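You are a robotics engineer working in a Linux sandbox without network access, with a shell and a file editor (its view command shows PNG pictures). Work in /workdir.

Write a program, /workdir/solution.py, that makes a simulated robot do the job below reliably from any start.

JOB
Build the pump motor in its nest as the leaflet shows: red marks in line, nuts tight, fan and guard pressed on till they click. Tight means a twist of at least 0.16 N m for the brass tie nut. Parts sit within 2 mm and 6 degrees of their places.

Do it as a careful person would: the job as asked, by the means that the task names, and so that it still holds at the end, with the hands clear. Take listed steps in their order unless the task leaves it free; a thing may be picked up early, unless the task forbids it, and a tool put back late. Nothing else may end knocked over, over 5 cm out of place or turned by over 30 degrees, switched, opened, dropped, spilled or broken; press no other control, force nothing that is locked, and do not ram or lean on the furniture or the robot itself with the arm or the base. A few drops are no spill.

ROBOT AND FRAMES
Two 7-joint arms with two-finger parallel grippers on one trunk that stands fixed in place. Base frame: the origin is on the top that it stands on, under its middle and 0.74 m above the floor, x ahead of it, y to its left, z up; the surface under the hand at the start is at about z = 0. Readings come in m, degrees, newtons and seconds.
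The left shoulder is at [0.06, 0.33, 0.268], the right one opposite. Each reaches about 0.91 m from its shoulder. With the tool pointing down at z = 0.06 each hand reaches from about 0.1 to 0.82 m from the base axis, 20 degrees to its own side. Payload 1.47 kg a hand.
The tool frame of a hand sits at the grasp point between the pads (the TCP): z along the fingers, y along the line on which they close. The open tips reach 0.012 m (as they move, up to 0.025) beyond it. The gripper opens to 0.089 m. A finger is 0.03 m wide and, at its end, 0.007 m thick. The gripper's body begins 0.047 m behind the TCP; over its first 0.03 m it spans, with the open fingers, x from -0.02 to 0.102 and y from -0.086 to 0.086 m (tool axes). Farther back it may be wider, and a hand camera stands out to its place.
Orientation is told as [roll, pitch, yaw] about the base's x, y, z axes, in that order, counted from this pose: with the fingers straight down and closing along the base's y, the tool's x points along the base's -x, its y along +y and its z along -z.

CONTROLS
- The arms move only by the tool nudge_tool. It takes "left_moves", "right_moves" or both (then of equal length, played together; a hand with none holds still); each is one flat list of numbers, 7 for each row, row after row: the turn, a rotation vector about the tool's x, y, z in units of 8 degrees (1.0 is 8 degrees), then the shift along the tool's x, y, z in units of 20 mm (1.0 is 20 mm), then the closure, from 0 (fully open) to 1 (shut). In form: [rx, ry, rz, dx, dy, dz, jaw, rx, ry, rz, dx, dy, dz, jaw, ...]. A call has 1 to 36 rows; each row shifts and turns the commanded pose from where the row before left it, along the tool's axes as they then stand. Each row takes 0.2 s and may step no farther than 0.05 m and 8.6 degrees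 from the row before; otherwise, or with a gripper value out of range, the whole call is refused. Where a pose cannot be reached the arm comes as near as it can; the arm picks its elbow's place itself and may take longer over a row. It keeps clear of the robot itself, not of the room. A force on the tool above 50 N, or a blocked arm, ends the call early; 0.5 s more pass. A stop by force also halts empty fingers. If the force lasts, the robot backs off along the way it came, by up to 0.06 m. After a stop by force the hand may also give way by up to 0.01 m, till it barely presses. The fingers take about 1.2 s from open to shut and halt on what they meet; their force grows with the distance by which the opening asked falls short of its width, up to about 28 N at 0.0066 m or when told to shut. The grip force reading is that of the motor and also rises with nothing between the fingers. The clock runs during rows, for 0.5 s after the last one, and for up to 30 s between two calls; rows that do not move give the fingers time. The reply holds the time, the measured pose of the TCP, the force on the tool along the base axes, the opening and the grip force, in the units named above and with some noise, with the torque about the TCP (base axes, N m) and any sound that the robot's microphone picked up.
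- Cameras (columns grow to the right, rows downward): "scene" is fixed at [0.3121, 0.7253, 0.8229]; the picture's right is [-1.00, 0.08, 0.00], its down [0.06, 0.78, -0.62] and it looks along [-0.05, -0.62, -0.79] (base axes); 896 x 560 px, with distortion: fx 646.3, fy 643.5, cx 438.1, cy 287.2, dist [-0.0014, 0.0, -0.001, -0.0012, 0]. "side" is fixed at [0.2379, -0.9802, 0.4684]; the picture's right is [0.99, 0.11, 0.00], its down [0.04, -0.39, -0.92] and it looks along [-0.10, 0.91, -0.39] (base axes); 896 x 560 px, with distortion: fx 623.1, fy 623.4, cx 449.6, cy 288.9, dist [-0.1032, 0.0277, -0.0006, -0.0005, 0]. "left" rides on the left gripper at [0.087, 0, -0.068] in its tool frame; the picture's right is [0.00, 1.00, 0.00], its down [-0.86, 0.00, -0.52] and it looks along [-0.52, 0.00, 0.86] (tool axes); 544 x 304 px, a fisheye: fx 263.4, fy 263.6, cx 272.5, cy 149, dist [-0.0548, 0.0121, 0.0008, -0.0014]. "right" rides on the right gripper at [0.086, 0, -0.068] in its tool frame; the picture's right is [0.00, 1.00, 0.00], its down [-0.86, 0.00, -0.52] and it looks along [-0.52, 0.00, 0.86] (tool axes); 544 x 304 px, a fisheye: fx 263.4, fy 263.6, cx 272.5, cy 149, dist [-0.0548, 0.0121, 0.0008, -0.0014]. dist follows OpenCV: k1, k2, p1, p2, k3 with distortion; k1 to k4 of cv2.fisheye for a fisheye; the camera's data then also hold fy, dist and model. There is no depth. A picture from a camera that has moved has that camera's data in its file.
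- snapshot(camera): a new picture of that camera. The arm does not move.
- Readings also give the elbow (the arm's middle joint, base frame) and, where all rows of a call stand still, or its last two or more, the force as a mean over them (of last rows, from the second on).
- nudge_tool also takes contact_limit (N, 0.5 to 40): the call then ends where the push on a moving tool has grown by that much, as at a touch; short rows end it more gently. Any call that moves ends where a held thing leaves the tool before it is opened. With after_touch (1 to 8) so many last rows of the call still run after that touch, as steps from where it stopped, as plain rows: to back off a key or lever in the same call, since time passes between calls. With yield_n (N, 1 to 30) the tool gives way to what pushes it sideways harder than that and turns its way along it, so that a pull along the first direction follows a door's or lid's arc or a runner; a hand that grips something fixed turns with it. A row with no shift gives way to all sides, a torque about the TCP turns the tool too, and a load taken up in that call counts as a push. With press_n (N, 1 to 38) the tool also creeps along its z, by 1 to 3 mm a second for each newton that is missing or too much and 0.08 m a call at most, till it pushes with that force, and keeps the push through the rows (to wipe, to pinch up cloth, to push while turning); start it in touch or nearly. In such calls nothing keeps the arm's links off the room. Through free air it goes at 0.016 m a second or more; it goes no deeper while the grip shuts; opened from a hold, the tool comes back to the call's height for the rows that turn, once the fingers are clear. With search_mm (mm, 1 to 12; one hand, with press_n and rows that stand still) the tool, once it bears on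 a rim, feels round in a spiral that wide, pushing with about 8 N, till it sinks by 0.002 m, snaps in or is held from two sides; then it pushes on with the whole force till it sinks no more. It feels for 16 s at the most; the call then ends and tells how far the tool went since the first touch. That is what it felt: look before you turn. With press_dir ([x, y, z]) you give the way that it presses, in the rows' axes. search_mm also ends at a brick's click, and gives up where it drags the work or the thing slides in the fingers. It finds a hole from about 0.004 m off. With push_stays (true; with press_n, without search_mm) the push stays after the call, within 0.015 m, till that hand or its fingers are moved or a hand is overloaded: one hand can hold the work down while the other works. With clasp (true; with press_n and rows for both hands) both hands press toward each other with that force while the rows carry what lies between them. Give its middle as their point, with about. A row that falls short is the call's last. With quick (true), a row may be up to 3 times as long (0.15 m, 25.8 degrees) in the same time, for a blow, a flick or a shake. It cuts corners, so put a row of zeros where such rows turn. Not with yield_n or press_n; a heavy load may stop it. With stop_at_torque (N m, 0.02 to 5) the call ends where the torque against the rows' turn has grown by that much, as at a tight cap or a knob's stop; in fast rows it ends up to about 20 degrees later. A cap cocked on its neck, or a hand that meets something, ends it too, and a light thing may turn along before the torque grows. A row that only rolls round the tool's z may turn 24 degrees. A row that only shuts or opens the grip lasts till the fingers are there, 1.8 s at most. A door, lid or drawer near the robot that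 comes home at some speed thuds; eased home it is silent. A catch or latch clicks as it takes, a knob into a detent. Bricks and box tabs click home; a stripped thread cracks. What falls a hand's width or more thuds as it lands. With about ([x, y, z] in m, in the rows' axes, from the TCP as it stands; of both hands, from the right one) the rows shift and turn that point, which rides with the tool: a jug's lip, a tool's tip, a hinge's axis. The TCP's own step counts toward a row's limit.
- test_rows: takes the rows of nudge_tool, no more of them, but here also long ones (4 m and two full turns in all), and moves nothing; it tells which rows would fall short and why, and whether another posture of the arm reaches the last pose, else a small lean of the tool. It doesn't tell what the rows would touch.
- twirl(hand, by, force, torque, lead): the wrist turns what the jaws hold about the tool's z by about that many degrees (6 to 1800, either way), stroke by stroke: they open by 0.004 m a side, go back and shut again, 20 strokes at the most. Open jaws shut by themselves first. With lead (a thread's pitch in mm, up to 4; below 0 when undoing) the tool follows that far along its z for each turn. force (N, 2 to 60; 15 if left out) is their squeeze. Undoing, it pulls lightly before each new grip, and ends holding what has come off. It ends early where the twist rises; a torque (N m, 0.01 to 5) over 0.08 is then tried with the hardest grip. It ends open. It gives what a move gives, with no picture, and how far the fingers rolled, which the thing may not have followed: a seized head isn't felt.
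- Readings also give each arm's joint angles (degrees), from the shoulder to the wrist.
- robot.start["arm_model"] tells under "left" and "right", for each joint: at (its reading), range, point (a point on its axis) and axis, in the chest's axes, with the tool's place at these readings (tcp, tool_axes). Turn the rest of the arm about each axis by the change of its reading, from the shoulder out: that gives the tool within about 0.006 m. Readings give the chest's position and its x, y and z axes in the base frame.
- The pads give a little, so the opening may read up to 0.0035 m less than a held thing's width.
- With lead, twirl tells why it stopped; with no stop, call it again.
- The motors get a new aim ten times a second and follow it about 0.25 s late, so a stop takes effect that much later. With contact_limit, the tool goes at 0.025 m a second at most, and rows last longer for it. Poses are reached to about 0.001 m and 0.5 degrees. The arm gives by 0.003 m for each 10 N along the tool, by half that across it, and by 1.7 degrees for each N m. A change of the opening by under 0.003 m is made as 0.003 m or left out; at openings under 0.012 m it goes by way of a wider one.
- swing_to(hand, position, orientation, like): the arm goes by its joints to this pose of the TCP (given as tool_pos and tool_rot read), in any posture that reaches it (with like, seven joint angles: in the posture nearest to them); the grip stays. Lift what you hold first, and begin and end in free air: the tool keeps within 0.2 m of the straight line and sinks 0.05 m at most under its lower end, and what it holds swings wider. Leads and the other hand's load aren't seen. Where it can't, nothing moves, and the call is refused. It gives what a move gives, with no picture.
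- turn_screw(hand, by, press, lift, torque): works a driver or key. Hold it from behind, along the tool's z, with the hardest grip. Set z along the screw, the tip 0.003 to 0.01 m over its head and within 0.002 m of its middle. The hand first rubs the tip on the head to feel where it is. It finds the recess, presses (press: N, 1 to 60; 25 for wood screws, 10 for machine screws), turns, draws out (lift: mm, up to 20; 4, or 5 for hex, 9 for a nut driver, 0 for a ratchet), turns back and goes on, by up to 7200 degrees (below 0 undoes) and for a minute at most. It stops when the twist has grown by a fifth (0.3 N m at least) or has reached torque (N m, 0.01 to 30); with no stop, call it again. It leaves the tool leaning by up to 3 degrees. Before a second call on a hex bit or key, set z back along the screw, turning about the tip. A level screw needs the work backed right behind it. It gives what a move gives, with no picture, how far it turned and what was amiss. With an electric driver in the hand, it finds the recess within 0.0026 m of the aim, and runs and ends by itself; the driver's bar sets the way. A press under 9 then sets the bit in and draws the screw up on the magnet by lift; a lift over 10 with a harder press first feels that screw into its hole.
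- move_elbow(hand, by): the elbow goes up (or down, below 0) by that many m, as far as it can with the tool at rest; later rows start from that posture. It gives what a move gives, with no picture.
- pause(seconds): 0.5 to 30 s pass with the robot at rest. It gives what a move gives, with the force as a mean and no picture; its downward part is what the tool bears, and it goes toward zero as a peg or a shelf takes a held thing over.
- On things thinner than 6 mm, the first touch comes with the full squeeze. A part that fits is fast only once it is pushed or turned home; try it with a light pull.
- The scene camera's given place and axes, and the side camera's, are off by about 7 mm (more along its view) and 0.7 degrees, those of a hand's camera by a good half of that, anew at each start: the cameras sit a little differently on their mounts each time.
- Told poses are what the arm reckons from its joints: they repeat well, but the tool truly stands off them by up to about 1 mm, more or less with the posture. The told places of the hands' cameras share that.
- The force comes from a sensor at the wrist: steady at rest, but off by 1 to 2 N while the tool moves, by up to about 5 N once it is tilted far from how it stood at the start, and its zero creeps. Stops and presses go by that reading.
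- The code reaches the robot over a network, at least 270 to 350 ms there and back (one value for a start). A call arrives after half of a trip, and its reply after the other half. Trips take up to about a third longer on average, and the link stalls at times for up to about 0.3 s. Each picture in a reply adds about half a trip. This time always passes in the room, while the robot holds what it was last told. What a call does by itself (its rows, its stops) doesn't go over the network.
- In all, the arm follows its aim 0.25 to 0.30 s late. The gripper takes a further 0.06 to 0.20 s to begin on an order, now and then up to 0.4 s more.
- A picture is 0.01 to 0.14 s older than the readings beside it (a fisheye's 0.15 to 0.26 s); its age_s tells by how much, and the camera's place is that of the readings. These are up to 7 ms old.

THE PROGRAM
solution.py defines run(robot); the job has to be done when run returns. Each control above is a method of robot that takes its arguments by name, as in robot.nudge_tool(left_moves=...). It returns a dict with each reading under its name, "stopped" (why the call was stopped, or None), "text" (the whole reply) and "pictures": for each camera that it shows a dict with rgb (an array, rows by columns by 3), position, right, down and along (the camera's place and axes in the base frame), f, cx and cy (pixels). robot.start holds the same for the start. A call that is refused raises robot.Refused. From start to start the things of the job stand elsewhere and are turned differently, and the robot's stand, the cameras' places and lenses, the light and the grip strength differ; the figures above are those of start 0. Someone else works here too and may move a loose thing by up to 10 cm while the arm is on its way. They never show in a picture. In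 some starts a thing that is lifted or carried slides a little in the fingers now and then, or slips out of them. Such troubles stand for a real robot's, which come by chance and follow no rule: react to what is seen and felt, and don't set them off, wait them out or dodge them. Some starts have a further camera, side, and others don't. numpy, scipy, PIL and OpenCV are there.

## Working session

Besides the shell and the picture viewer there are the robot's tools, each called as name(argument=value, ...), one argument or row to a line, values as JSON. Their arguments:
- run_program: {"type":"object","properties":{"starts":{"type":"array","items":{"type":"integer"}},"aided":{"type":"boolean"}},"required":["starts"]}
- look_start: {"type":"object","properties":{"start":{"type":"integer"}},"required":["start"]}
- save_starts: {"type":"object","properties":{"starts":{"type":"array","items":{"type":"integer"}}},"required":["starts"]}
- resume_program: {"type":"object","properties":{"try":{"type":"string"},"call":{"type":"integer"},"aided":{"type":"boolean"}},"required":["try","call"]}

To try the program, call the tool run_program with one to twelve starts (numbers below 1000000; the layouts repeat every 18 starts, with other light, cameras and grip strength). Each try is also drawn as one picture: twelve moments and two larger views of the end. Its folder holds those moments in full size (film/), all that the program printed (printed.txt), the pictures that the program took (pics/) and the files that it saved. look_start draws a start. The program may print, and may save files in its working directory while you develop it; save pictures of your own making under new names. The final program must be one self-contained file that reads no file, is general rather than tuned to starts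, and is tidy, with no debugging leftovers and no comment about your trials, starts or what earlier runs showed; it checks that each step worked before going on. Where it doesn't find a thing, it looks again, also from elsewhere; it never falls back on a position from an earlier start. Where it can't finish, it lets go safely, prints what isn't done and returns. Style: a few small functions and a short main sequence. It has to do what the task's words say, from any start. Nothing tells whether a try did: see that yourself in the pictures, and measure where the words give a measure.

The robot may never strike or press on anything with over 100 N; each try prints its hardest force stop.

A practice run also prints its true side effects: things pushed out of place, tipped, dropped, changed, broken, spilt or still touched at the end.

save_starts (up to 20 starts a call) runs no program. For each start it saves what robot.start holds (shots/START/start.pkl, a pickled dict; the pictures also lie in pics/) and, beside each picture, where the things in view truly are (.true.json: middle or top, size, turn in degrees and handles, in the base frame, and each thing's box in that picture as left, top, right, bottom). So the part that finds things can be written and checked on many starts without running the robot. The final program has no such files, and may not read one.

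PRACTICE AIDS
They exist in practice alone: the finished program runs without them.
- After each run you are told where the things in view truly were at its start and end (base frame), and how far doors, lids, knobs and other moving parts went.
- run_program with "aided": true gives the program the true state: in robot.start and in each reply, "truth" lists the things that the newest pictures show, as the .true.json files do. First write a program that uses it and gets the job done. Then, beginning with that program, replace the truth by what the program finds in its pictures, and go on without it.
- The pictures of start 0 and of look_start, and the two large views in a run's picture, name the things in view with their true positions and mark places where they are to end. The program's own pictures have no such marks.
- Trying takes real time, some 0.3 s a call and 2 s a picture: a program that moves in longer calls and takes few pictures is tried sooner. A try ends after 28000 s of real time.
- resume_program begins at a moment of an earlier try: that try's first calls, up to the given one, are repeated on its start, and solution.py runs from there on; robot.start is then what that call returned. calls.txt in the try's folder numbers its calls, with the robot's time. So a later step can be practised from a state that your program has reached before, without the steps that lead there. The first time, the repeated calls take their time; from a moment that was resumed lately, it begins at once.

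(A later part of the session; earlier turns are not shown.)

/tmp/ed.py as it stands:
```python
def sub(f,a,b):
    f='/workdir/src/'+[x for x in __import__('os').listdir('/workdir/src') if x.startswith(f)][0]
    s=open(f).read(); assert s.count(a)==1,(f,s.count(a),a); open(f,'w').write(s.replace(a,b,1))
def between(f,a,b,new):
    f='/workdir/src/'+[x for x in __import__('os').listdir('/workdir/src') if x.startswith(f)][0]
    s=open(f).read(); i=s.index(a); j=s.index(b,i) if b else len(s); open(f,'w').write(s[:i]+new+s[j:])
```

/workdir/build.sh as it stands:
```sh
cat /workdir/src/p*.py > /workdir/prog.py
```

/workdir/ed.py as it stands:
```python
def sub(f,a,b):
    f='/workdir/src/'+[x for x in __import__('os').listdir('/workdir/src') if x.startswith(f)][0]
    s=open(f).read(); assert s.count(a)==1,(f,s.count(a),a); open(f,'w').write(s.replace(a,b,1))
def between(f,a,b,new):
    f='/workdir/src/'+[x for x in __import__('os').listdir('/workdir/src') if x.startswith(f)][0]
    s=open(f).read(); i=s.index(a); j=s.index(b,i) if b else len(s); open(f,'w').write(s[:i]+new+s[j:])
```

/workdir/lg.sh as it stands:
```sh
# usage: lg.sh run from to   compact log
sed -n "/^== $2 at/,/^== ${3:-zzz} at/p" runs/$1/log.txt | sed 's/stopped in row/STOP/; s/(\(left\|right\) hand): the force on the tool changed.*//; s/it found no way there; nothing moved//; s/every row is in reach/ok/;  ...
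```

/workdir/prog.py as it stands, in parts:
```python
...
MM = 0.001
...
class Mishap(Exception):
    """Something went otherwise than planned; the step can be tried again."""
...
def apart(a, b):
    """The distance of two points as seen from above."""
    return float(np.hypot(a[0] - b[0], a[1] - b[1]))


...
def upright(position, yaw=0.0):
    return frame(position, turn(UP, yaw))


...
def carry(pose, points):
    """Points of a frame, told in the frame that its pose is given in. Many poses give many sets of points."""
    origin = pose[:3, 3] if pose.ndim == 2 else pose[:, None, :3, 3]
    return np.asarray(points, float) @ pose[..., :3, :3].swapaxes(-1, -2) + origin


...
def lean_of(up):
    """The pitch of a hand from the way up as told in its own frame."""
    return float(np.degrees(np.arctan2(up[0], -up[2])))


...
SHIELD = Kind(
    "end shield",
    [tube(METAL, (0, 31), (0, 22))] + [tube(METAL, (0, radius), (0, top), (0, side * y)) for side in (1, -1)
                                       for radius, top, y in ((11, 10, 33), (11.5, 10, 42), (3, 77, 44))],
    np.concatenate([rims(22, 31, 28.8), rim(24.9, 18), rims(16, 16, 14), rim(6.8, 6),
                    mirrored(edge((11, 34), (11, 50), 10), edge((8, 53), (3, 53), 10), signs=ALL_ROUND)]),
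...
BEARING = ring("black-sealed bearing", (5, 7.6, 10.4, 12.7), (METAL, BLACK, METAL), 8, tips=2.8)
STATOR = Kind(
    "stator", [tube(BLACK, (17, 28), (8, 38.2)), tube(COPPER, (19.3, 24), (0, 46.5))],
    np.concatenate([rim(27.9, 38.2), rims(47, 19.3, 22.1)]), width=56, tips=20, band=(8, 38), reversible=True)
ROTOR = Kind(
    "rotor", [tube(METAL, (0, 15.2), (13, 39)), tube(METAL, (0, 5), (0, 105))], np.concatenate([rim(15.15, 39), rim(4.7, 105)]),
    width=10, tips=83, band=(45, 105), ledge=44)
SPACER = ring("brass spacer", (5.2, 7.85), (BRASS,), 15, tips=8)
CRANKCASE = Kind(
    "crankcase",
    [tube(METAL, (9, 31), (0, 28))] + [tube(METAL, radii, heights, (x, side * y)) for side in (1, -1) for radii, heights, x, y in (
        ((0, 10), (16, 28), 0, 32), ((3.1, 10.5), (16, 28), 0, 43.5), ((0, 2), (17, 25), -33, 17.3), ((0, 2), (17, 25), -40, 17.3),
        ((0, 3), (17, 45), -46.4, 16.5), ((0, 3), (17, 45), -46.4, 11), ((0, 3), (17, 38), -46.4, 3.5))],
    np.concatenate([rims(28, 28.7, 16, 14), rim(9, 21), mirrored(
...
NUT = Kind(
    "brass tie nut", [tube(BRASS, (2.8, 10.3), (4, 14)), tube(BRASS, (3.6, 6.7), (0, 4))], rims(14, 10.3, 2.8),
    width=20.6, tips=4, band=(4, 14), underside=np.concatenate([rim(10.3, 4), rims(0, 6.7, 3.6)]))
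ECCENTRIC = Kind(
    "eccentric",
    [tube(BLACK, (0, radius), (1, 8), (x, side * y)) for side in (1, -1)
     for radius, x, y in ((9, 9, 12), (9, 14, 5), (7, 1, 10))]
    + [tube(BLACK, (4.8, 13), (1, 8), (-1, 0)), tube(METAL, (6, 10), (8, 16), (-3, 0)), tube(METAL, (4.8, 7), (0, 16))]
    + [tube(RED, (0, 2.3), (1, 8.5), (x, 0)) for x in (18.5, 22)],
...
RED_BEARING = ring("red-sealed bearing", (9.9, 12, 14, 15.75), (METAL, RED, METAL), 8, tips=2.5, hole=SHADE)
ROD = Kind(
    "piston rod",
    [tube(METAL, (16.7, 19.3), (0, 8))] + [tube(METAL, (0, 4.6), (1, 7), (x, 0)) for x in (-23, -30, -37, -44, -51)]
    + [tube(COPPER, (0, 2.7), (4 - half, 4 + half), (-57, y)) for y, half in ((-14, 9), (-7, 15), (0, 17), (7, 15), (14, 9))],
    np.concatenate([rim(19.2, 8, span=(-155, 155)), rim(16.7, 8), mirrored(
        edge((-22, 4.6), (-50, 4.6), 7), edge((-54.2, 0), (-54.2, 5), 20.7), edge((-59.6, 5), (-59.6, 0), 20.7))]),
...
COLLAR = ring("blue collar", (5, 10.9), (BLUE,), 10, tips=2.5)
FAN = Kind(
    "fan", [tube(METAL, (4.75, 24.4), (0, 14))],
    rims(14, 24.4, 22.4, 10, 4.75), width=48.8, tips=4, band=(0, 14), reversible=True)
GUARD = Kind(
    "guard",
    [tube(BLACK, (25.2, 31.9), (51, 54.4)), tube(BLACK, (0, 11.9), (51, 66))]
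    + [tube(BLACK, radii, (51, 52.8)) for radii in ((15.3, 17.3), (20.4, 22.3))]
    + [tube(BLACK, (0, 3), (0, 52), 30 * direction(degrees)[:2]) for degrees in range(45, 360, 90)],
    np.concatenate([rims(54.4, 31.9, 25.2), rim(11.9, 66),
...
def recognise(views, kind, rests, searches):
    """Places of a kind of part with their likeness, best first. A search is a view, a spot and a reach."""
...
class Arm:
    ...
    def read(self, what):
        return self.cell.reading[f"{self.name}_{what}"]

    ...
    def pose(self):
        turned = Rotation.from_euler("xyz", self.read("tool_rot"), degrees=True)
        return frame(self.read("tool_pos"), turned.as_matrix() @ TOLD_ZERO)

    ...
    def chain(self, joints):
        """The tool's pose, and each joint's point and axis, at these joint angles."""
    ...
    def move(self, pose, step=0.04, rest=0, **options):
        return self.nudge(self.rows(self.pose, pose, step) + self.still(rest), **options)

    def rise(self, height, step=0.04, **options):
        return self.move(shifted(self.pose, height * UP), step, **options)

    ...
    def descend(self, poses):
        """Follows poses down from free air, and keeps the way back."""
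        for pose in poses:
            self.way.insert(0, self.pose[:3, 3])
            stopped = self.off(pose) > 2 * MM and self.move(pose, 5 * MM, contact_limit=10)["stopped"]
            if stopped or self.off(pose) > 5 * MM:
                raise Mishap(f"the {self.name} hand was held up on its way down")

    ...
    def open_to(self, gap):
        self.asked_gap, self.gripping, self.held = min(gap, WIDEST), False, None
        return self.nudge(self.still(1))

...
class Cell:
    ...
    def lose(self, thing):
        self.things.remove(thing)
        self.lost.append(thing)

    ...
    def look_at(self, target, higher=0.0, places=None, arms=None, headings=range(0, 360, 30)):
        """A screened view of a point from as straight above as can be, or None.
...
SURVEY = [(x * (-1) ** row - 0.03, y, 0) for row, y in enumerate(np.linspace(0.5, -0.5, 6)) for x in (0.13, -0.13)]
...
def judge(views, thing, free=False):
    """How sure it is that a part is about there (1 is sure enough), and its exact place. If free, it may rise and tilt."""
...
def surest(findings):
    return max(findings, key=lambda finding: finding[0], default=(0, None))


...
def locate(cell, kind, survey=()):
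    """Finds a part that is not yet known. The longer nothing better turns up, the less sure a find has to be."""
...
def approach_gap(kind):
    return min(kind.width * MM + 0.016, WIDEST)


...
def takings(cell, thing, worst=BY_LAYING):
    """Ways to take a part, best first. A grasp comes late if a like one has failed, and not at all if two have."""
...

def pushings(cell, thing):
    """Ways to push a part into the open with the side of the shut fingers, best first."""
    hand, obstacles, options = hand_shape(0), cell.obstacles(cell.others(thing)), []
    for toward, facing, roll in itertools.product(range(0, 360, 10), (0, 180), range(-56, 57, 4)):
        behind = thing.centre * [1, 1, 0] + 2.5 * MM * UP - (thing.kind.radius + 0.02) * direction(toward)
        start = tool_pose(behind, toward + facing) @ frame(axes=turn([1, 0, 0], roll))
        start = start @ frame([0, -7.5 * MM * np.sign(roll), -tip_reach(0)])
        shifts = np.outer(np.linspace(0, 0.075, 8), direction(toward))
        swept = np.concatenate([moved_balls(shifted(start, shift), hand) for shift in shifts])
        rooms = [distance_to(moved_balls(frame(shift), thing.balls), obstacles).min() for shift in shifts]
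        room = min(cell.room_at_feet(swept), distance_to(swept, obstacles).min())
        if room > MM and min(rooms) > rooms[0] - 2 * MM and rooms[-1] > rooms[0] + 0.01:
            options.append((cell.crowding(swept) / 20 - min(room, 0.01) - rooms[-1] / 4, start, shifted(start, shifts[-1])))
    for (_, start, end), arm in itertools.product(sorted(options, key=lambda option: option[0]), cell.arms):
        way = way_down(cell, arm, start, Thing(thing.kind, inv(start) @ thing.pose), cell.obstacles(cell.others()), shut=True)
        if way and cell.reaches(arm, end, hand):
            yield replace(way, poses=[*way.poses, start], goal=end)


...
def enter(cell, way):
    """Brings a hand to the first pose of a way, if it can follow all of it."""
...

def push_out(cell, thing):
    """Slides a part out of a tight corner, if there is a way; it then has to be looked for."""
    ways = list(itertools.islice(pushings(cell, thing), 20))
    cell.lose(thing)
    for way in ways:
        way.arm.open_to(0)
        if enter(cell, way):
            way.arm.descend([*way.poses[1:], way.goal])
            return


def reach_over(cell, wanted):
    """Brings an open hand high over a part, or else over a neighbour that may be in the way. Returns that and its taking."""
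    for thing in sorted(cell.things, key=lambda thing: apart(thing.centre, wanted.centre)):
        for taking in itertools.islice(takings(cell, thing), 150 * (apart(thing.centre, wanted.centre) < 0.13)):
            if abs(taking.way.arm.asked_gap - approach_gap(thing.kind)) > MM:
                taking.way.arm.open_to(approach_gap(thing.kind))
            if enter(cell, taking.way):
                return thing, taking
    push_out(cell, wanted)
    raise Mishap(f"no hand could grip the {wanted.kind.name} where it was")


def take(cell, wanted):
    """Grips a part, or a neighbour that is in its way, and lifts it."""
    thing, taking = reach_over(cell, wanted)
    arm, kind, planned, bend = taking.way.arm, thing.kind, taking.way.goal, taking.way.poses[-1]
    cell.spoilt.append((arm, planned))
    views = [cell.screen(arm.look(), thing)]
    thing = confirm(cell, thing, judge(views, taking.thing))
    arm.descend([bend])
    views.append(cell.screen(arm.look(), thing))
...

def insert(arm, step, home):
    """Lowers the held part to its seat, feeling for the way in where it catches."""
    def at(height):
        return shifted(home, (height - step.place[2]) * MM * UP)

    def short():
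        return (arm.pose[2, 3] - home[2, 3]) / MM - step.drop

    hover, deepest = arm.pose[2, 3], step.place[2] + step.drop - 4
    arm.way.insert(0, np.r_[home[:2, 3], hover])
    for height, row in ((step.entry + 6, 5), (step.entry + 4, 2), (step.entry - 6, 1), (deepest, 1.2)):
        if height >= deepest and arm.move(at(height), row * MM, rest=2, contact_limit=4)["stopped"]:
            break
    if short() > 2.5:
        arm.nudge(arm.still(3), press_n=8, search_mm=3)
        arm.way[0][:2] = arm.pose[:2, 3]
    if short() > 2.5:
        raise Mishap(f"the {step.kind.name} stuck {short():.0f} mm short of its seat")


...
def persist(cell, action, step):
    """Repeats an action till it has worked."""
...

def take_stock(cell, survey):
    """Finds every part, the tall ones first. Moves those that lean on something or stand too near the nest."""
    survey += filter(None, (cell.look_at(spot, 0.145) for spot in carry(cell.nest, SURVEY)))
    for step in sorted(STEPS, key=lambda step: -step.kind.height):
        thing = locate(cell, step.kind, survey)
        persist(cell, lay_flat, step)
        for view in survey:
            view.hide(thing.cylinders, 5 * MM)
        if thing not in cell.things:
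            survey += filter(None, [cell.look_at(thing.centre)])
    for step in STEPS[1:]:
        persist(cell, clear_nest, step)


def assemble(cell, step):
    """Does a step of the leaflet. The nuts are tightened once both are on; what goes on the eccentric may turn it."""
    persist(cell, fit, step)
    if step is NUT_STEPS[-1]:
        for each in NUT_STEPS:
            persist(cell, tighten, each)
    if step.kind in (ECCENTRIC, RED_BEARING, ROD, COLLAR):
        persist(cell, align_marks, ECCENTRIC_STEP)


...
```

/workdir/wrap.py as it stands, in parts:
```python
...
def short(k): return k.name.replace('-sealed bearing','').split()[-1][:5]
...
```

View /workdir/v/a.png

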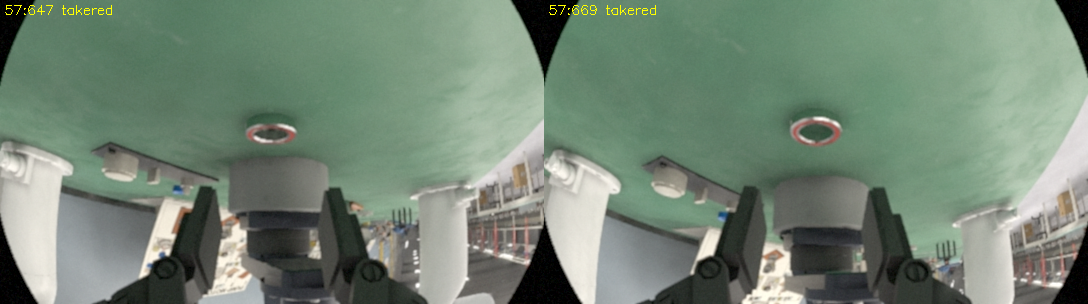

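```bash
cd /workdir; for r in runs/024_* runs/027_*; do echo -n "${r#runs/}: "; grep -h '^MARK' $r/log.txt | sed 's/MARK //; s/ true //' | tr '\n' ';' | cut -c1-150; grep '^SEATED guard' $r/log.txt | grep -o -E '(eccen|crank|shiel|rod) [^;]*' | sed 's/ t[0-9.]*$//' | tr '\n' ';'; echo; done | grep -v '^$' | cut -c1-170
```

```text
024_start126: -4.5[-5.1, -2.1];-0.5[-2.1, -2.1];-2.2[-2.1, -2.1];-0.1[-2.1, -2.1];-0.9[-2.1, -2.1];
shiel 0.4,0.4 z10 y1;crank 0.4,0.1 z51 y1;eccen 0.4,0.4 z80 y3;rod -22.7,0.2 z75 y-0;
024_start127: -1.8[-2.8, -1.8];
024_start128: -1.2[-2.5, -1.5];-3.7[-3.5, -1.5];1.1[0.5, -1.5];-0.3[-0.5, -1.5];1.6[-0.5, -1.5];
shiel 0.4,-1.5 z10 y-0;crank 0.2,-1.1 z51 y-0;eccen 0.6,-1.3 z80 y-1;rod -22.3,-0.8 z75 y-0;
024_start129: -1.1[-2.2, -1.2];-2.7[-2.2, -1.2];-0.6[-0.2, -1.2];-1.2[-0.2, -1.2];3.8[-0.2, -1.2];-2.2[-4.2, -1.2];
shiel -0.2,-0.3 z10 y-0;crank -0.4,0.3 z51 y-0;eccen 0.0,-0.0 z80 y-2;rod -22.8,0.8 z75 y1;
024_start131: 
024_start132: 
024_start136: -4.0[-5.4, -2.4];-1.9[-3.4, -2.4];-1.2[-2.4, -2.4];-2.1[-2.4, -2.4];-1.8[-2.4, -2.4];
shiel 0.6,-1.5 z10 y180;crank 0.3,-1.1 z51 y-0;eccen 0.1,-0.5 z80 y-2;rod -22.8,-0.1 z75 y-0;
024_start137: -0.3[-0.9, -0.9];-4.4[-1.9, -0.9];3.3[2.1, -0.9];-0.0[-0.9, -0.9];-1.2[-0.9, -0.9];-0.5[-0.9, -0.9];
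shiel 0.5,-0.1 z10 y178;crank -0.5,-0.3 z51 y-2;eccen -0.5,-0.0 z80 y-2;rod -22.5,1.1 z75 y-2;
024_start138: -3.2[-2.4, -2.4];8.7[10.6, -1.4];1.4[1.6, -1.4];-2.2[-0.4, -1.4];-0.4[-0.4, -1.4];6.5[-0.4, -1.4];-5.6[-5.4, -1.4];-1.5[-0.4, -1.4];
shiel 0.4,-0.3 z10 y-179;crank 0.4,-0.7 z51 y1;eccen 0.4,-0.3 z80 y2;rod -22.6,-0.4 z75 y1;
024_start140: 
024_start141: -0.3[-0.8, -1.8];-0.6[-0.8, -1.8];-0.9[-0.8, -1.8];-3.2[-0.8, -1.8];5.8[2.2, -1.8];-2.0[-3.8, -1.8];
shiel 1.5,-1.1 z10 y180;crank 1.4,-0.5 z51 y-0;eccen 0.5,-1.0 z80 y-1;rod -21.6,-0.9 z75 y1;
024_start142: -0.0[-1.6, -3.6];2.1[0.4, -3.6];2.1[0.4, -2.6];1.9[0.4, -2.6];
shiel 0.4,-1.0 z10 y-180;crank 0.2,-0.6 z51 y-1;eccen -0.1,-0.3 z80 y1;rod -22.3,-0.0 z75 y0;
027_start144: -1.4[-2.6, -2.6];-1.9[-2.6, -2.6];-1.1[-1.6, -2.6];5.8[-1.6, -2.6];-1.8[-7.6, -2.6];
shiel 0.9,0.3 z10 y0;crank 0.9,0.0 z51 y-1;eccen 1.0,0.7 z80 y-4;rod -23.1,0.7 z75 y0;
027_start145: -0.6[-1.4, -2.4];-0.0[-0.4, -2.4];-2.4[-0.4, -2.4];-3.7[-1.4, -2.4];2.8[1.6, -2.4];0.2[-0.4, -2.4];
shiel 0.0,-0.2 z10 y-178;crank -1.0,-0.4 z51 y2;eccen 0.0,-0.2 z80 y3;rod -23.0,-0.2 z75 y1;
027_start146: -0.0[-0.8, -1.8];-1.8[-0.8, -1.8];-1.7[-0.8, -1.8];7.0[0.2, -1.8];-5.9[-6.8, -1.8];2.4[-1.8, -1.8];
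shiel 0.5,-0.9 z10 y0;crank 0.3,-0.6 z51 y0;eccen 0.0,-0.0 z80 y-1;rod -22.9,0.2 z75 y1;
027_start148: 
027_start149: 0.5[-0.5, -2.5];-2.5[-1.5, -2.5];-0.2[-0.5, -2.5];-0.8[-0.5, -1.5];4.2[-0.5, -1.5];-4.6[-5.5, -1.5];0.0[-0.5, -1.5];
shiel 0.2,-0.6 z10 y-0;crank -0.7,-1.0 z51 y-0;eccen -0.3,0.1 z80 y1;rod -23.1,-0.6 z75 y-0;
027_start150: -3.1[-3.4, -2.4];0.0[-0.4, -2.4];0.3[0.6, -2.4];-0.0[-0.4, -2.4];-0.2[-0.4, -2.4];
shiel -0.2,-0.9 z10 y-180;crank -0.3,-0.2 z51 y0;eccen -0.3,0.3 z80 y0;rod -23.3,0.3 z75 y0;
027_start151: 
027_start152: -0.4[-2.0, -2.0];-1.3[-2.0, -2.0];-0.6[-1.0, -2.0];-3.2[-1.0, -2.0];6.2[2.0, -2.0];0.8[-4.0, -2.0];
shiel 1.4,-1.0 z10 y1;crank 1.4,-1.3 z51 y1;eccen 0.4,-0.9 z80 y-0;rod -21.6,-1.1 z75 y2;
027_start153: 
027_start157: -3.3[-3.9, -2.9];1.3[-0.9, -2.9];
027_start158: -1.0[-1.9, -2.9];-1.4[-1.9, -2.9];-1.5[-1.9, -2.9];2.4[-1.9, -2.9];
shiel 0.8,-0.4 z10 y180;crank 0.8,-0.7 z51 y-0;eccen 0.8,-0.2 z80 y-1;rod -21.2,0.0 z75 y-0;
027_start161: -3.4[-3.4, 0.6];-1.5[0.6, 0.6];-0.7[0.6, 0.6];-0.8[0.6, 0.6];-3.4[0.6, 0.6];5.9[3.6, 0.6];-3.3[-0.4, 0.6];0.8[2.6, 0.6];
shiel 0.4,0.3 z10 y180;crank 0.4,1.4 z51 y1;eccen 0.4,1.2 z80 y1;rod -21.6,1.4 z75 y1;
```

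```bash
cd /workdir; cp -r src src_old7; cat > e.py <<'E'
from ed import *
sub('p8_','if step.kind in (ECCENTRIC, RED_BEARING, ROD, COLLAR):','if step.kind in (ECCENTRIC, RED_BEARING, ROD):')
between('p8_','def push_out(','def take(','''def push_out(cell, thing):
    """Slides a part out of a tight corner; it then has to be looked for. Tells whether there was a way."""
    for way in itertools.islice(pushings(cell, thing), 20):
        way.arm.open_to(0)
        if enter(cell, way):
            cell.lose(thing)
            way.arm.descend([*way.poses[1:], way.goal])
            return True
    return False


def reach_over(cell, wanted):
    """Brings an open hand high over a part, or else over a neighbour that may be in the way. Returns that and its taking."""
    if only_by_corners(cell, wanted) and push_out(cell, wanted):
        raise Mishap(f"the {wanted.kind.name} had to be pushed into the open")
    for thing in sorted(cell.things, key=lambda thing: apart(thing.centre, wanted.centre)):
        for taking in itertools.islice(takings(cell, thing), 150 * (apart(thing.centre, wanted.centre) < 0.13)):
            if abs(taking.way.arm.asked_gap - approach_gap(thing.kind)) > MM:
                taking.way.arm.open_to(approach_gap(thing.kind))
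            if enter(cell, taking.way):
                return thing, taking
    if not push_out(cell, wanted):
        cell.lose(wanted)
    raise Mishap(f"no hand could grip the {wanted.kind.name} where it was")


''')
sub('p7_','def pushings(cell, thing):','''def only_by_corners(cell, thing):
    """Whether a part is flat, and its best grasp leans so far that only a corner of each pad would hold it."""
    flat = thing.plain and thing.kind.band[1] - max(thing.kind.ledge, 0) <= 10
    return flat and any(abs(lean_of(best.way.goal[2, :3])) > 27 for best in itertools.islice(takings(cell, thing), 1))


def pushings(cell, thing):''')
sub('p8_','''    if short() > 2.5:
        raise Mishap(f"the {step.kind.name} stuck''','''    if short() > 2.5 and not (step.kind is NUT and holds_fast(arm)):
        raise Mishap(f"the {step.kind.name} stuck''')
sub('p8_','def insert(arm, step, home):','''def holds_fast(arm):
    """Whether the held part, which has been pressed down, stays there under a light pull."""
    arm.rise(5 * MM, MM, rest=3)
    pull = arm.read("wrist_force")[2]
    arm.rise(-2.5 * MM, MM, rest=3)
    return pull < -3


def insert(arm, step, home):''')
between('p8_','def take_stock(','        persist(cell, lay_flat','''def take_stock(cell, survey):
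    """Finds every part, the big ones first. Moves those that lean on something or stand too near the nest."""
    survey += filter(None, (cell.look_at(spot, 0.145) for spot in carry(cell.nest, SURVEY)))
    for step in sorted(STEPS, key=lambda step: (step.kind not in BIG_FIRST or BIG_FIRST.index(step.kind) - 9, -step.kind.height)):
        thing = locate(cell, step.kind, survey)
''')
E
grep -n "wrist_force\|mean force" src/*.py dev.py | head; sh lg.sh 027_start153 s6 | grep -v -E 'swing|test|snap' | sed -n '14,32p' | cut -c1-260
```

```text
dev.py:34:                s.say(f"{s.n} {r['clock']} {name[:5]} {h[0]} {opt} p[{f(np.round(np.array(r[h+'_tool_pos'])*1000,1))}] r[{f(r[h+'_tool_rot'])}] F[{f(r.get(h+'_mean force',r[h+'_wrist_force']))}] g{r[h+'_finger_gap']*1000:.1f}",
TAKEN right nut [396.9 -76.3 93.2] y-0 t0 ERR -0.1,0.7,0.2
423 779.6 nudge r  p[277.5 -0.0 174.1] r[0.4 0.1 -118.0] F[-0.61 -0.2 -0.97] g20.3
425 782.8 nudge r contact=10 p[298.4 39.7 173.0] r[0.1 0.4 -118.0] F[-0.7 0.1 -0.6] g20.3
426 783.9 nudge r  p[298.4 39.5 173.0] r[0.1 0.4 -118.0] F[-0.68 -0.11 -0.63] g20.3
MOTOR 0.55 [-0.1 -0.5] -2.1
MOTOR 0.53 [ 0.2 -0.5] -1.9
HOME [298.5  37.8 107.8]
428 787.9 nudge r contact=4 p[298.4 37.8 123.4] r[0.1 0.2 -120.0] F[-0.67 0.07 -0.67] g20.3
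429 789.6 nudge r contact=4 p[298.5 37.9 120.7] r[0.1 0.2 -120.0] F[-0.51 -0.07 -0.64] g20.3
430 792.1 nudge r contact=4 p[298.6 38.5 115.7] r[0.1 0.3 -120.0] F[-0.6 -0.4 0.1] g20.3  STOP 8
431 809.5 nudge r press_n=8 search_=3 p[300.1 36.6 114.9] r[-0.1 0.8 -120.0] F[-0.53 0.21 7.17] g20.3  the right tool went since the first touch: [0.0013, -0.0019, -0.000
PRINT Trying again: the brass tie nut stuck 3 mm short of its seat.
432 811.1 nudge r  p[299.3 33.0 167.9] r[0.3 0.1 -120.6] F[-1.0 -0.1 -0.6] g20.3
433 812.2 nudge r  p[298.3 39.4 171.8] r[0.3 0.0 -120.6] F[-0.6 -0.5 -0.7] g20.3
434 813.7 nudge r  p[277.9 0.3 174.4] r[0.3 0.1 -120.6] F[-0.7 0.0 -0.6] g20.3
438 817.0 nudge r  p[379.2 -90.6 123.9] r[0.0 0.2 -143.3] F[-0.72 -0.03 -0.6] g20.3
440 820.7 nudge r contact=10 p[379.6 -90.1 68.6] r[0.0 0.2 -143.3] F[-1.1 -0.4 -0.8] g20.3
441 822.5 nudge r contact=10 p[379.6 -90.8 44.1] r[0.0 0.1 -142.8] F[-0.9 -0.2 -0.5] g20.3
442 827.2 nudge r contact=3 p[379.7 -90.3 31.7] r[0.0 0.1 -142.8] F[-0.9 -0.2 -0.1] g20.3  STOP 19
```

```bash
cd /workdir; sh lg.sh 027_start153 s6 | grep -v -E 'swing|test|snap' | sed -n '33,75p' | cut -c1-150; grep -E '^431 ' runs/027_start153/log.txt | cut -c100-500
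```

```text
443 828.6 nudge r  p[379.7 -90.3 31.7] r[0.0 0.1 -142.8] F[-0.82 -0.06 -0.42] g36.5
444 830.1 nudge r  p[379.1 -89.7 68.7] r[0.0 0.2 -142.8] F[-0.7 0.0 -0.3] g36.5
445 831.8 nudge r  p[379.1 -91.0 124.2] r[0.0 0.2 -142.8] F[-1.0 0.0 -0.4] g36.5
OVER nut right rank 0 lean 0 heading 37 crowd 0.0
449 834.6 nudge r  p[379.9 -89.9 123.5] r[0.0 0.1 -143.3] F[-0.62 -0.12 -0.39] g36.5
CONFIRM 1.85 nut [381.1 -89.9 0.1] y7 t0 ERR 0.1,-0.9,0.1
451 838.4 nudge r contact=10 p[379.5 -90.2 68.4] r[0.0 0.1 -143.3] F[-0.8 -0.3 -0.6] g36.5
452 839.5 nudge r  p[380.0 -89.9 68.8] r[0.0 0.1 -143.3] F[-0.67 0.06 -0.43] g36.5
CONFIRM 1.82 nut [381.2 -90.0 0.2] y7 t0 ERR 0.2,-1.0,0.2
454 842.4 nudge r contact=5 p[381.2 -89.8 39.0] r[0.0 0.0 -142.8] F[-1.1 -0.1 -0.3] g36.5
455 844.0 nudge r contact=5 p[382.4 -90.2 29.8] r[0.0 0.0 -143.3] F[-0.7 -0.1 -0.5] g36.5
456 846.0 nudge r  p[382.2 -90.2 28.9] r[0.0 0.0 -143.3] F[-0.75 0.05 -0.17] g20.3
457 847.4 nudge r  p[381.5 -90.2 69.8] r[0.0 0.1 -143.3] F[-0.6 0.0 -0.5] g20.3
458 849.1 nudge r  p[380.4 -90.2 124.1] r[0.0 0.1 -143.3] F[-0.9 0.3 -0.7] g20.3
TAKEN right nut [379.9 -90.6 95.4] y7 t0 ERR -0.1,0.4,0.4
462 853.2 nudge r  p[276.7 -0.0 172.9] r[-0.1 0.2 -120.1] F[-0.75 -0.14 -0.6] g20.3
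464 856.4 nudge r contact=10 p[299.9 38.9 172.7] r[0.2 -0.2 -120.1] F[-0.5 0.1 -0.5] g20.3
465 857.5 nudge r  p[299.9 38.5 172.5] r[0.2 -0.2 -120.1] F[-0.72 -0.05 -0.47] g20.3
MOTOR 0.56 [0.1 2.7] 1.7
MOTOR 0.58 [0.7 2.2] 1.8
HOME [299.6  42.6 106.7]
467 861.5 nudge r contact=4 p[299.6 42.6 121.7] r[-0.1 0.1 -118.6] F[-0.74 0.1 -0.39] g20.3
468 863.2 nudge r contact=4 p[299.6 42.6 119.7] r[-0.1 0.1 -118.1] F[-0.58 0.01 -0.63] g20.3
469 865.9 nudge r contact=4 p[299.6 41.9 114.6] r[-0.1 0.1 -118.1] F[-1.1 -0.2 0.2] g20.3  STOP 9
470 883.4 nudge r press_n=8 search_=3 p[300.1 39.5 113.4] r[0.1 0.6 -117.7] F[-0.68 -0.7 7.26] g20.3  the right tool went since the first touch: [0.00
471 946.6 twirl r by=1800 force=15 lead=1.0 p[299.9 39.8 110.8] r[0.6 -0.3 81.3] F[-0.43 0.09 -0.78] g31.5 q[41 5 16 133 -1 43 156] fingers rolled: 10
472 1005.8 twirl r by=740.0 force=15 lead=1.0 p[299.6 38.2 109.2] r[-0.9 0.0 -119.3] F[-0.68 0.2 -0.58] g31.5 q[29 5 28 133 -2 43 -2] fingers rolled: 
473 1006.9 nudge r  p[299.6 38.2 109.2] r[-0.9 0.0 -119.3] F[-0.74 0.18 -0.6] g31.5 q[29 5 28 133 -2 43 -2]
474 1008.9 nudge r  p[300.2 39.7 172.8] r[-0.9 0.0 -119.4] F[-0.7 0.2 -1.1] g31.5 q[29 -2 28 128 2 53 -6]
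475 1011.3 nudge r  p[276.1 -0.1 173.3] r[-0.9 0.0 -119.3] F[-0.4 0.0 -0.9] g31.5 q[29 -12 26 138 8 53 -10]
476 1012.4 nudge r  p[276.1 -0.2 173.1] r[-0.9 0.0 -119.3] F[-0.65 -0.07 -0.74] g31.5 q[29 -12 26 138 8 53 -10]
MOTOR 0.52 [-0.  -1.2] -2.7
SEATED nut True TRUE shiel 0.7,-0.3 z10 y-4 t0; black 1.7,-0.3 z21 y15 t0; stato 1.7,-0.3 z18 y131 t0; rotor 1.7,-0.3 z17 y-48 t0; space 0.7,0.7 z56 y
== s7 at call 477 cpu 74
478 1014.3 nudge r  p[276.1 -0.2 173.1] r[-0.9 0.0 -119.3] F[-0.64 -0.07 -0.75] g36.5 q[29 -12 26 138 8 53 -10]
OVER nut right rank 0 lean 0 heading 60 crowd 0.0
482 1017.7 nudge r  p[347.3 -188.1 123.3] r[0.0 0.0 -120.1] F[-0.66 -0.12 -0.9] g36.5
CONFIRM 1.87 nut [345.6 -187.7 0.1] y-0 t0 ERR 0.6,-0.7,0.1
484 1021.3 nudge r contact=10 p[347.0 -188.3 69.4] r[0.0 0.0 -120.1] F[-0.7 0.3 -0.7] g36.5
485 1022.5 nudge r  p[347.0 -188.3 69.6] r[0.0 0.1 -120.1] F[-0.76 0.13 -0.72] g36.5
CONFIRM 1.84 nut [345.8 -187.7 0.2] y-0 t0 ERR 0.8,-0.7,0.2
487 1025.6 nudge r contact=5 p[345.5 -187.3 38.9] r[-0.1 -0.1 -119.6] F[-0.4 -0.3 -0.8] g36.5
488 1027.2 nudge r contact=5 p[346.1 -187.5 30.4] r[-0.1 -0.1 -120.1] F[-0.8 0.1 -0.5] g36.5
.3  the right tool went since the first touch: [0.0013, -0.0019, -0.0009]
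```

```bash
cd /workdir; sh lg.sh 027_start153 s7 | grep -v -E 'swing|test|snap' | sed -n '10,34p' | cut -c1-150; python - <<'E'
import re,glob
for f in sorted(glob.glob('/workdir/runs/02[4-7]*/log.txt')):
    out=[];home=None;on=False
    for l in open(f):
        if l.startswith('== s'): on=l.startswith(('== s6','== s7')); home=None
        if not on: continue
        if l.startswith('HOME'): home=[float(x) for x in l[6:].strip().rstrip(']').split()]; seq=[]
        m=re.match(r'\d+ \S+ (nudge|twirl) \w (.*?)p\[(\S+) (\S+) (\S+)\].*?F\[\S+ \S+ (\S+)\]',l)
        if m and home:
            if 'STOP' in l or 'stopped' in l or 'press' in m[2] or m[1]=='twirl': seq.append(('T' if m[1]=='twirl' else 'S' if 'press' in m[2] else 'c')+'%.1f'%(float(m[5])-home[2]))
        if home and (l.startswith(('SEATED','PRINT'))): out.append(' '.join(seq)+('!' if l.startswith('PRINT') else '')); home=None
    print(f.split('/')[-2][4:],' | '.join(out))
E
```

```text
488 1027.2 nudge r contact=5 p[346.1 -187.5 30.4] r[-0.1 -0.1 -120.1] F[-0.8 0.1 -0.5] g36.5
489 1029.1 nudge r  p[346.2 -187.5 30.6] r[-0.1 -0.1 -120.1] F[-0.83 0.29 -0.24] g20.3
490 1030.5 nudge r  p[345.5 -187.9 69.4] r[0.0 0.0 -120.1] F[-0.7 0.0 -1.1] g20.3
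491 1032.2 nudge r  p[346.1 -187.9 123.0] r[-0.1 -0.1 -120.1] F[-0.8 0.0 -1.2] g20.3
TAKEN right nut [345.9 -188.2 92.7] y-0 t0 ERR -0.1,-0.2,-0.3
495 1036.1 nudge r  p[189.9 -0.3 174.6] r[-0.1 -0.3 -118.5] F[-0.69 0.0 -0.99] g20.3
497 1039.5 nudge r contact=10 p[211.7 39.3 174.7] r[-0.3 0.1 -118.0] F[-0.7 0.0 -1.1] g20.3
498 1040.6 nudge r  p[211.5 39.1 174.7] r[-0.3 0.1 -118.0] F[-0.71 0.07 -1.02] g20.3
MOTOR 0.53 [-0.2  0.1] -2.9
MOTOR 0.49 [ 0.7 -0.2] -3.1
HOME [211.8  41.8 108.3]
500 1044.7 nudge r contact=4 p[211.6 41.8 122.7] r[0.1 -0.1 -121.1] F[-0.89 0.28 -1.12] g20.3
501 1046.1 nudge r contact=4 p[211.3 41.8 121.5] r[0.1 -0.1 -121.6] F[-0.89 0.15 -1.13] g20.3
502 1048.3 nudge r contact=4 p[211.6 42.0 117.2] r[0.1 -0.1 -121.6] F[-0.9 -0.6 -0.1] g20.3  STOP 7
503 1057.8 nudge r press_n=8 search_=3 p[209.7 40.1 116.9] r[0.4 0.6 -121.9] F[-1.44 -1.46 6.74] g20.3  the right tool went since the first touch: [-0
PRINT Trying again: the brass tie nut stuck 4 mm short of its seat.
504 1059.5 nudge r  p[207.8 40.5 174.5] r[0.4 0.6 -121.8] F[-0.9 -0.1 -9.8] g20.3
505 1060.6 nudge r  p[212.3 39.1 174.0] r[0.4 0.5 -121.9] F[-0.6 -0.2 -9.6] g20.3
506 1062.3 nudge r  p[190.0 -0.7 174.4] r[0.4 0.6 -121.8] F[-0.6 0.1 -9.8] g20.3
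510 1065.7 nudge r  p[380.1 -89.6 124.4] r[0.2 -0.2 -143.2] F[-1.42 0.39 -6.66] g20.3
512 1067.8 nudge r contact=10 p[383.6 -90.6 120.9] r[0.6 0.4 -143.4] F[-1.1 -0.8 -5.4] g20.3  STOP 4
PRINT Trying again: the right hand was held up on its way down.
513 1068.9 nudge r  p[379.8 -89.5 124.1] r[0.6 0.4 -143.4] F[-1.4 0.3 -7.0] g20.3
517 1071.8 nudge r  p[399.8 -110.0 124.7] r[0.0 -0.1 -147.1] F[-0.92 -0.71 -5.66] g20.3
519 1073.9 nudge r contact=10 p[404.4 -110.8 121.2] r[0.1 0.4 -147.3] F[-1.7 -0.1 -5.3] g20.3  STOP 4
start126 c5.9 T3.1 T1.1 | c6.2 T2.5 T0.1
start127 c6.1 T2.0 T-0.1 | c5.9 T2.3 T-0.9
start128 c5.6 T2.6 T0.3 | c6.1 T2.9 T0.6
start129 c6.2 T2.4 T0.2 | c6.1 T2.4 T0.6
start131 
start132 c7.5 T5.0 | c6.4 T3.4 T1.4
start136 c6.4 T2.4 T0.4 | c6.2 T2.8 T0.4
start137 c6.2 T2.8 T0.7 | c5.8
start138 c6.1 T2.9 T1.1 | c5.3 T3.1 T2.2
start140 
start141 c6.1 T3.4 T1.2 | c6.3
start142 c6.2 T3.4 T2.2 | c5.6 T1.5 T-0.7
start140 
start140 
start144 c6.1 T2.6 T0.8 | c6.0 T3.6 T1.9
start145 c5.9 T2.6 T0.5 | c6.0 T1.1 T-2.0
start146 c6.1 T2.7 T1.1 | c5.9 T2.1 T-0.7
start148 
start149 c5.9 T4.9 T2.5 | c6.2 T4.3 T2.0
start150 c6.1 T2.8 T0.5 | c6.2 T2.5 T0.7
start151 
start152 c5.9 T2.2 T-0.1 | c6.5 T3.7 T1.9
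start153 c7.9 S7.1! | c7.9 S6.7 T4.1 T2.5 | c8.9 S8.6!
start157 c5.8 T2.6 T1.1 | c5.7 T1.8 T0.0
start158 c5.8 T1.5 T-0.2 | c6.3 T3.3 T1.9 T1.9
start161 c6.0 T2.5 T0.9 | c6.1 T3.3 T1.5
```

```bash
cd /workdir; python - <<'E'
s=open('e.py').read()
i=s.index("sub('p8_','def insert(arm, step, home):'")
s=s[:i]+'''sub('p8_','def insert(arm, step, home):',\'\'\'def thread_catches(arm, free):
    """Turns the held nut a little where it bears. Tells whether it then stays under a light pull, beyond a free force."""
    arm.move(arm.pose @ upright([0, 0, 0], 30), press_n=7)
    arm.rise(5 * MM, MM, rest=3)
    pull = free - arm.read("wrist_force")[2]
    arm.rise(-3 * MM, MM, rest=3)
    return pull > 2.5


def insert(arm, step, home):\'\'\')
sub('p8_','step.kind is NUT and holds_fast(arm)','step.kind is NUT and thread_catches(arm, free)')
sub('p8_','    hover, deepest = arm.pose[2, 3], step.place[2] + step.drop - 4\\n    arm.way.insert(0, np.r_[home[:2, 3], hover])',
 '    free, deepest = arm.read("wrist_force")[2], step.place[2] + step.drop - 4\\n    arm.way.insert(0, np.r_[home[:2, 3], arm.pose[2, 3]])')
sub('p8_','raise Mishap(f"the {step.kind.name} stuck {short():.0f} mm short of its seat")','raise Mishap(f"the {step.kind.name} stuck short of its seat")')
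between('p8_','def take_stock(','        persist(cell, lay_flat',\'\'\'def take_stock(cell, survey):
    """Finds every part, the bulky ones first. Moves those that lean on something or stand too near the nest."""
    survey += filter(None, (cell.look_at(spot, 0.145) for spot in carry(cell.nest, SURVEY)))
    for step in map(cell.step_of, BULKY_FIRST):
        thing = locate(cell, step.kind, survey)
\'\'\')
sub('p6_','SEARCH = [','BULKY_FIRST = (CRANKCASE, SHIELD, GUARD, STATOR, ROTOR, ROD, ECCENTRIC, SPACER, NUT, NUT, FAN, COLLAR, BEARING, BEARING, RED_BEARING)\\nONE_VIEW = {ROTOR: 0.72, CRANKCASE: 0.85}      # how much a single view counts for the parts that other things resemble\\nSEARCH = [')
sub('p6_',\'\'\'    best = surest(judge(views, thing) for _, thing in recognise(views, kind, [kind.rest], search)[:3])
\'\'\',\'\'\'    sure, thing = surest(judge(views, thing) for _, thing in recognise(views, kind, [kind.rest], search)[:3])
    best = sure * ONE_VIEW.get(kind, 1), thing
\'\'\')
sub('p4_',\'\'\'        tool, points, _ = self.chain(joints)
        shoulder, elbow, wrist = points[1], points[3], points[5]
        links = [(*(a + t * (b - a)), 0.065) for a, b in ((shoulder, elbow), (elbow, wrist)) for t in (0.33, 0.66, 1)]
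\'\'\',\'\'\'        tool, points, axes = self.chain(joints)
        shoulder, elbow, wrist = points[1], points[3], points[5]
        links = [(*(elbow + side * 0.075 * axes[3]), 0.065) for side in (1, -1)]
        links += [(*(a + t * (b - a)), 0.065) for a, b in ((shoulder, elbow), (elbow, wrist)) for t in (0.33, 0.66, 1)]
\'\'\')
sub('p4_','and balls for the links.','and balls for the sides of the elbow and for the links.')
sub('p5_','[:6 - 2 * (arm is view.arm)]','[:8 - 2 * (arm is view.arm)]')
sub('p5_','outer = np.concatenate([hand, links[3:]])','outer = np.concatenate([hand, links[-3:]])')
'''
open('e.py','w').write(s)
E
python e.py && sh build.sh && grep -n "balls(" src/*.py | grep -v "moved_balls\|hand_balls" | cut -c1-170; cat off.py | head -60
```

```text
src/p3_parts.py:175:    def balls(self):
src/p4_arm.py:125:    def balls(self, joints, shape=None):
src/p4_arm.py:135:        balls = np.concatenate(self.balls(joints))
src/p5_cell.py:97:        links = [arm.balls(arm.joints)[1][:8 - 2 * (arm is view.arm)] * [1, 1, 1, 0.85] for arm in self.arms]
src/p5_cell.py:137:        hand, links = arm.balls(joints, shape)
src/p5_cell.py:251:            return distance_to(np.concatenate(arm.balls(joints)), other.cylinders(posture)).min() > 0.02
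"""offline flow test: kinematic robot, perception replaced by truth"""
import sys,time,collections; sys.path.insert(0,'/workdir')
import prog
from ds import *
NESTS=pickle.load(open('/workdir/nests.pkl','rb'))
class Fake:
    class Refused(Exception): pass
    def __init__(s,k):
        s.start=pickle.load(open(f'/workdir/shots/{k}/start.pkl','rb')); s.r=dict(s.start); s.r['text']=''; s.r['stopped']=None; s.n=collections.Counter(); s.width=0; s.bad=[]
    def put(s,hand,pose,joints):
        s.r=dict(s.r); s.r[hand+'_tool_pos']=pose[:3,3].copy(); s.r[hand+'_tool_rot']=Rotation.from_matrix(pose[:3,:3]@TOLD_ZERO).as_euler('xyz',degrees=True); s.r[hand+'_joint angles']=joints
    def swing_to(s,hand,position,orientation,like):
        s.n['swing']+=1; s.r['stopped']=None
        s.put(hand,frame(position,Rotation.from_euler('xyz',orientation,degrees=True).as_matrix()@TOLD_ZERO),like); return s.r
    def nudge_tool(s,left_moves=None,right_moves=None,**kw):
        s.n['nudge']+=1; arm=s.cell.arms[left_moves is None]; rows=np.reshape(left_moves or right_moves,(-1,7)); P=arm.pose
        assert len(rows)<=36
        for r in rows:
            assert norm(r[3:6])*0.02<=0.05 and norm(r[:3])*8<=8.6
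            P=P@frame(r[3:6]*0.02,turn(r[:3],8))
        if kw.get('contact_limit',0)>20: P=arm.pose
        j=arm.solve(P,arm.joints.astype(float))
        if j is None or (j<arm.limits[:,0]).any() or (j>arm.limits[:,1]).any(): s.bad.append(('ik',P[:3,3].round(3))); j=arm.joints
        s.put(arm.name,P,j); s.r[arm.name+'_finger_gap']=s.width if rows[-1,6]==1 else 0.089*(1-rows[-1,6]); s.r['text']='heard: snap' if kw.get('contact_limit',0)>20 else 'the torque grew'*('stop_at_torque' in kw); s.r['stopped']='x' if 'stop_at_torque' in kw else None; return s.r
    def test_rows(s,**kw):
        assert len(list(kw.values())[0])<=252
        return dict(text='')
    def twirl(s,**kw): return dict(s.r,text='stopped: rose to the torque',**{'fingers rolled':900})
def true6(t):
    P=true_pose(t)
    if t['tilt']>3 and NAMES[t['name']] is ECCENTRIC:
        th=Thing(ECCENTRIC,upright(P[:3,3]*[1,1,0],t['yaw'])@frame([0,0,0],turn(direction(TILTDIR),t['tilt']))); return shifted(th.pose,-th.balls[:,2].min()*UP)
    return P
TILTDIR=0; LIMIT=40
def stub():
    prog.Arm.look=lambda s:SimpleNamespace(arm=s,tool=s.pose,hide=lambda *a:0)
    prog.Cell.screen=lambda s,v,t=None:v
    prog.judge=prog.measure=lambda v,t:(1,t)
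    prog.fit_part=lambda v,t,*a:(1,t)
    prog.sight_motor=lambda c,v,h=None:(1,c.motor)
    prog.seated=lambda *a:True
    import itertools; A=itertools.cycle([0,9,0,0,0]); prog.mark_angle=lambda *a:next(A)
    prog.calibrate=lambda V,N:(V[0].arm.mount,N,1)
def settle(t):
    if t.aslant<30: return t.levelled
    z=t.pose[:3,2]
    if t.aslant>150: R=turn(np.cross(z,-UP)/(norm(np.cross(z,UP))+1e-9),180-tilt_of(t.pose))
    else: a=np.cross(UP,z); R=turn(a/norm(a),90-tilt_of(t.pose))
    th=Thing(t.kind,frame(t.position,R@t.pose[:3,:3])); return Thing(t.kind,shifted(th.pose,-th.balls[:,2].min()*UP))
def make(k):
    f=Fake(k); cell=Cell(f); f.cell=cell; find_nest(cell); cell.nest=upright(cell.nest[:3,3],round(yaw_of(cell.nest)/45)*45)
    T=[Thing(NAMES[t['name']],true6(t)) for t in things(k) if t['name'] in NAMES and apart(t['centre'],cell.nest[:3,3])<0.75]
    q=carry(inv(cell.nest),CHART); cell.covered[:]=(np.abs(q[...,1])>0.62)|(q[...,0]<-0.33)|(q[...,0]>0.24)|((np.abs(q[...,0])<0.068)&(np.abs(q[...,1])<0.055))
    for x,y,r,a,b in np.concatenate([t.cylinders for t in T]+[cell.obstacles()]):
        if a<0.06: cell.covered[np.hypot(CHART[...,0]-x,CHART[...,1]-y)<r]=1
    return f,cell,T
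def one(k,fall=None):
    stub(); t0=time.time(); f,cell,T=make(k); out=[]
    look=Cell.look_at; miss=[]
    def look_at(s,target,*a,**kw):
```

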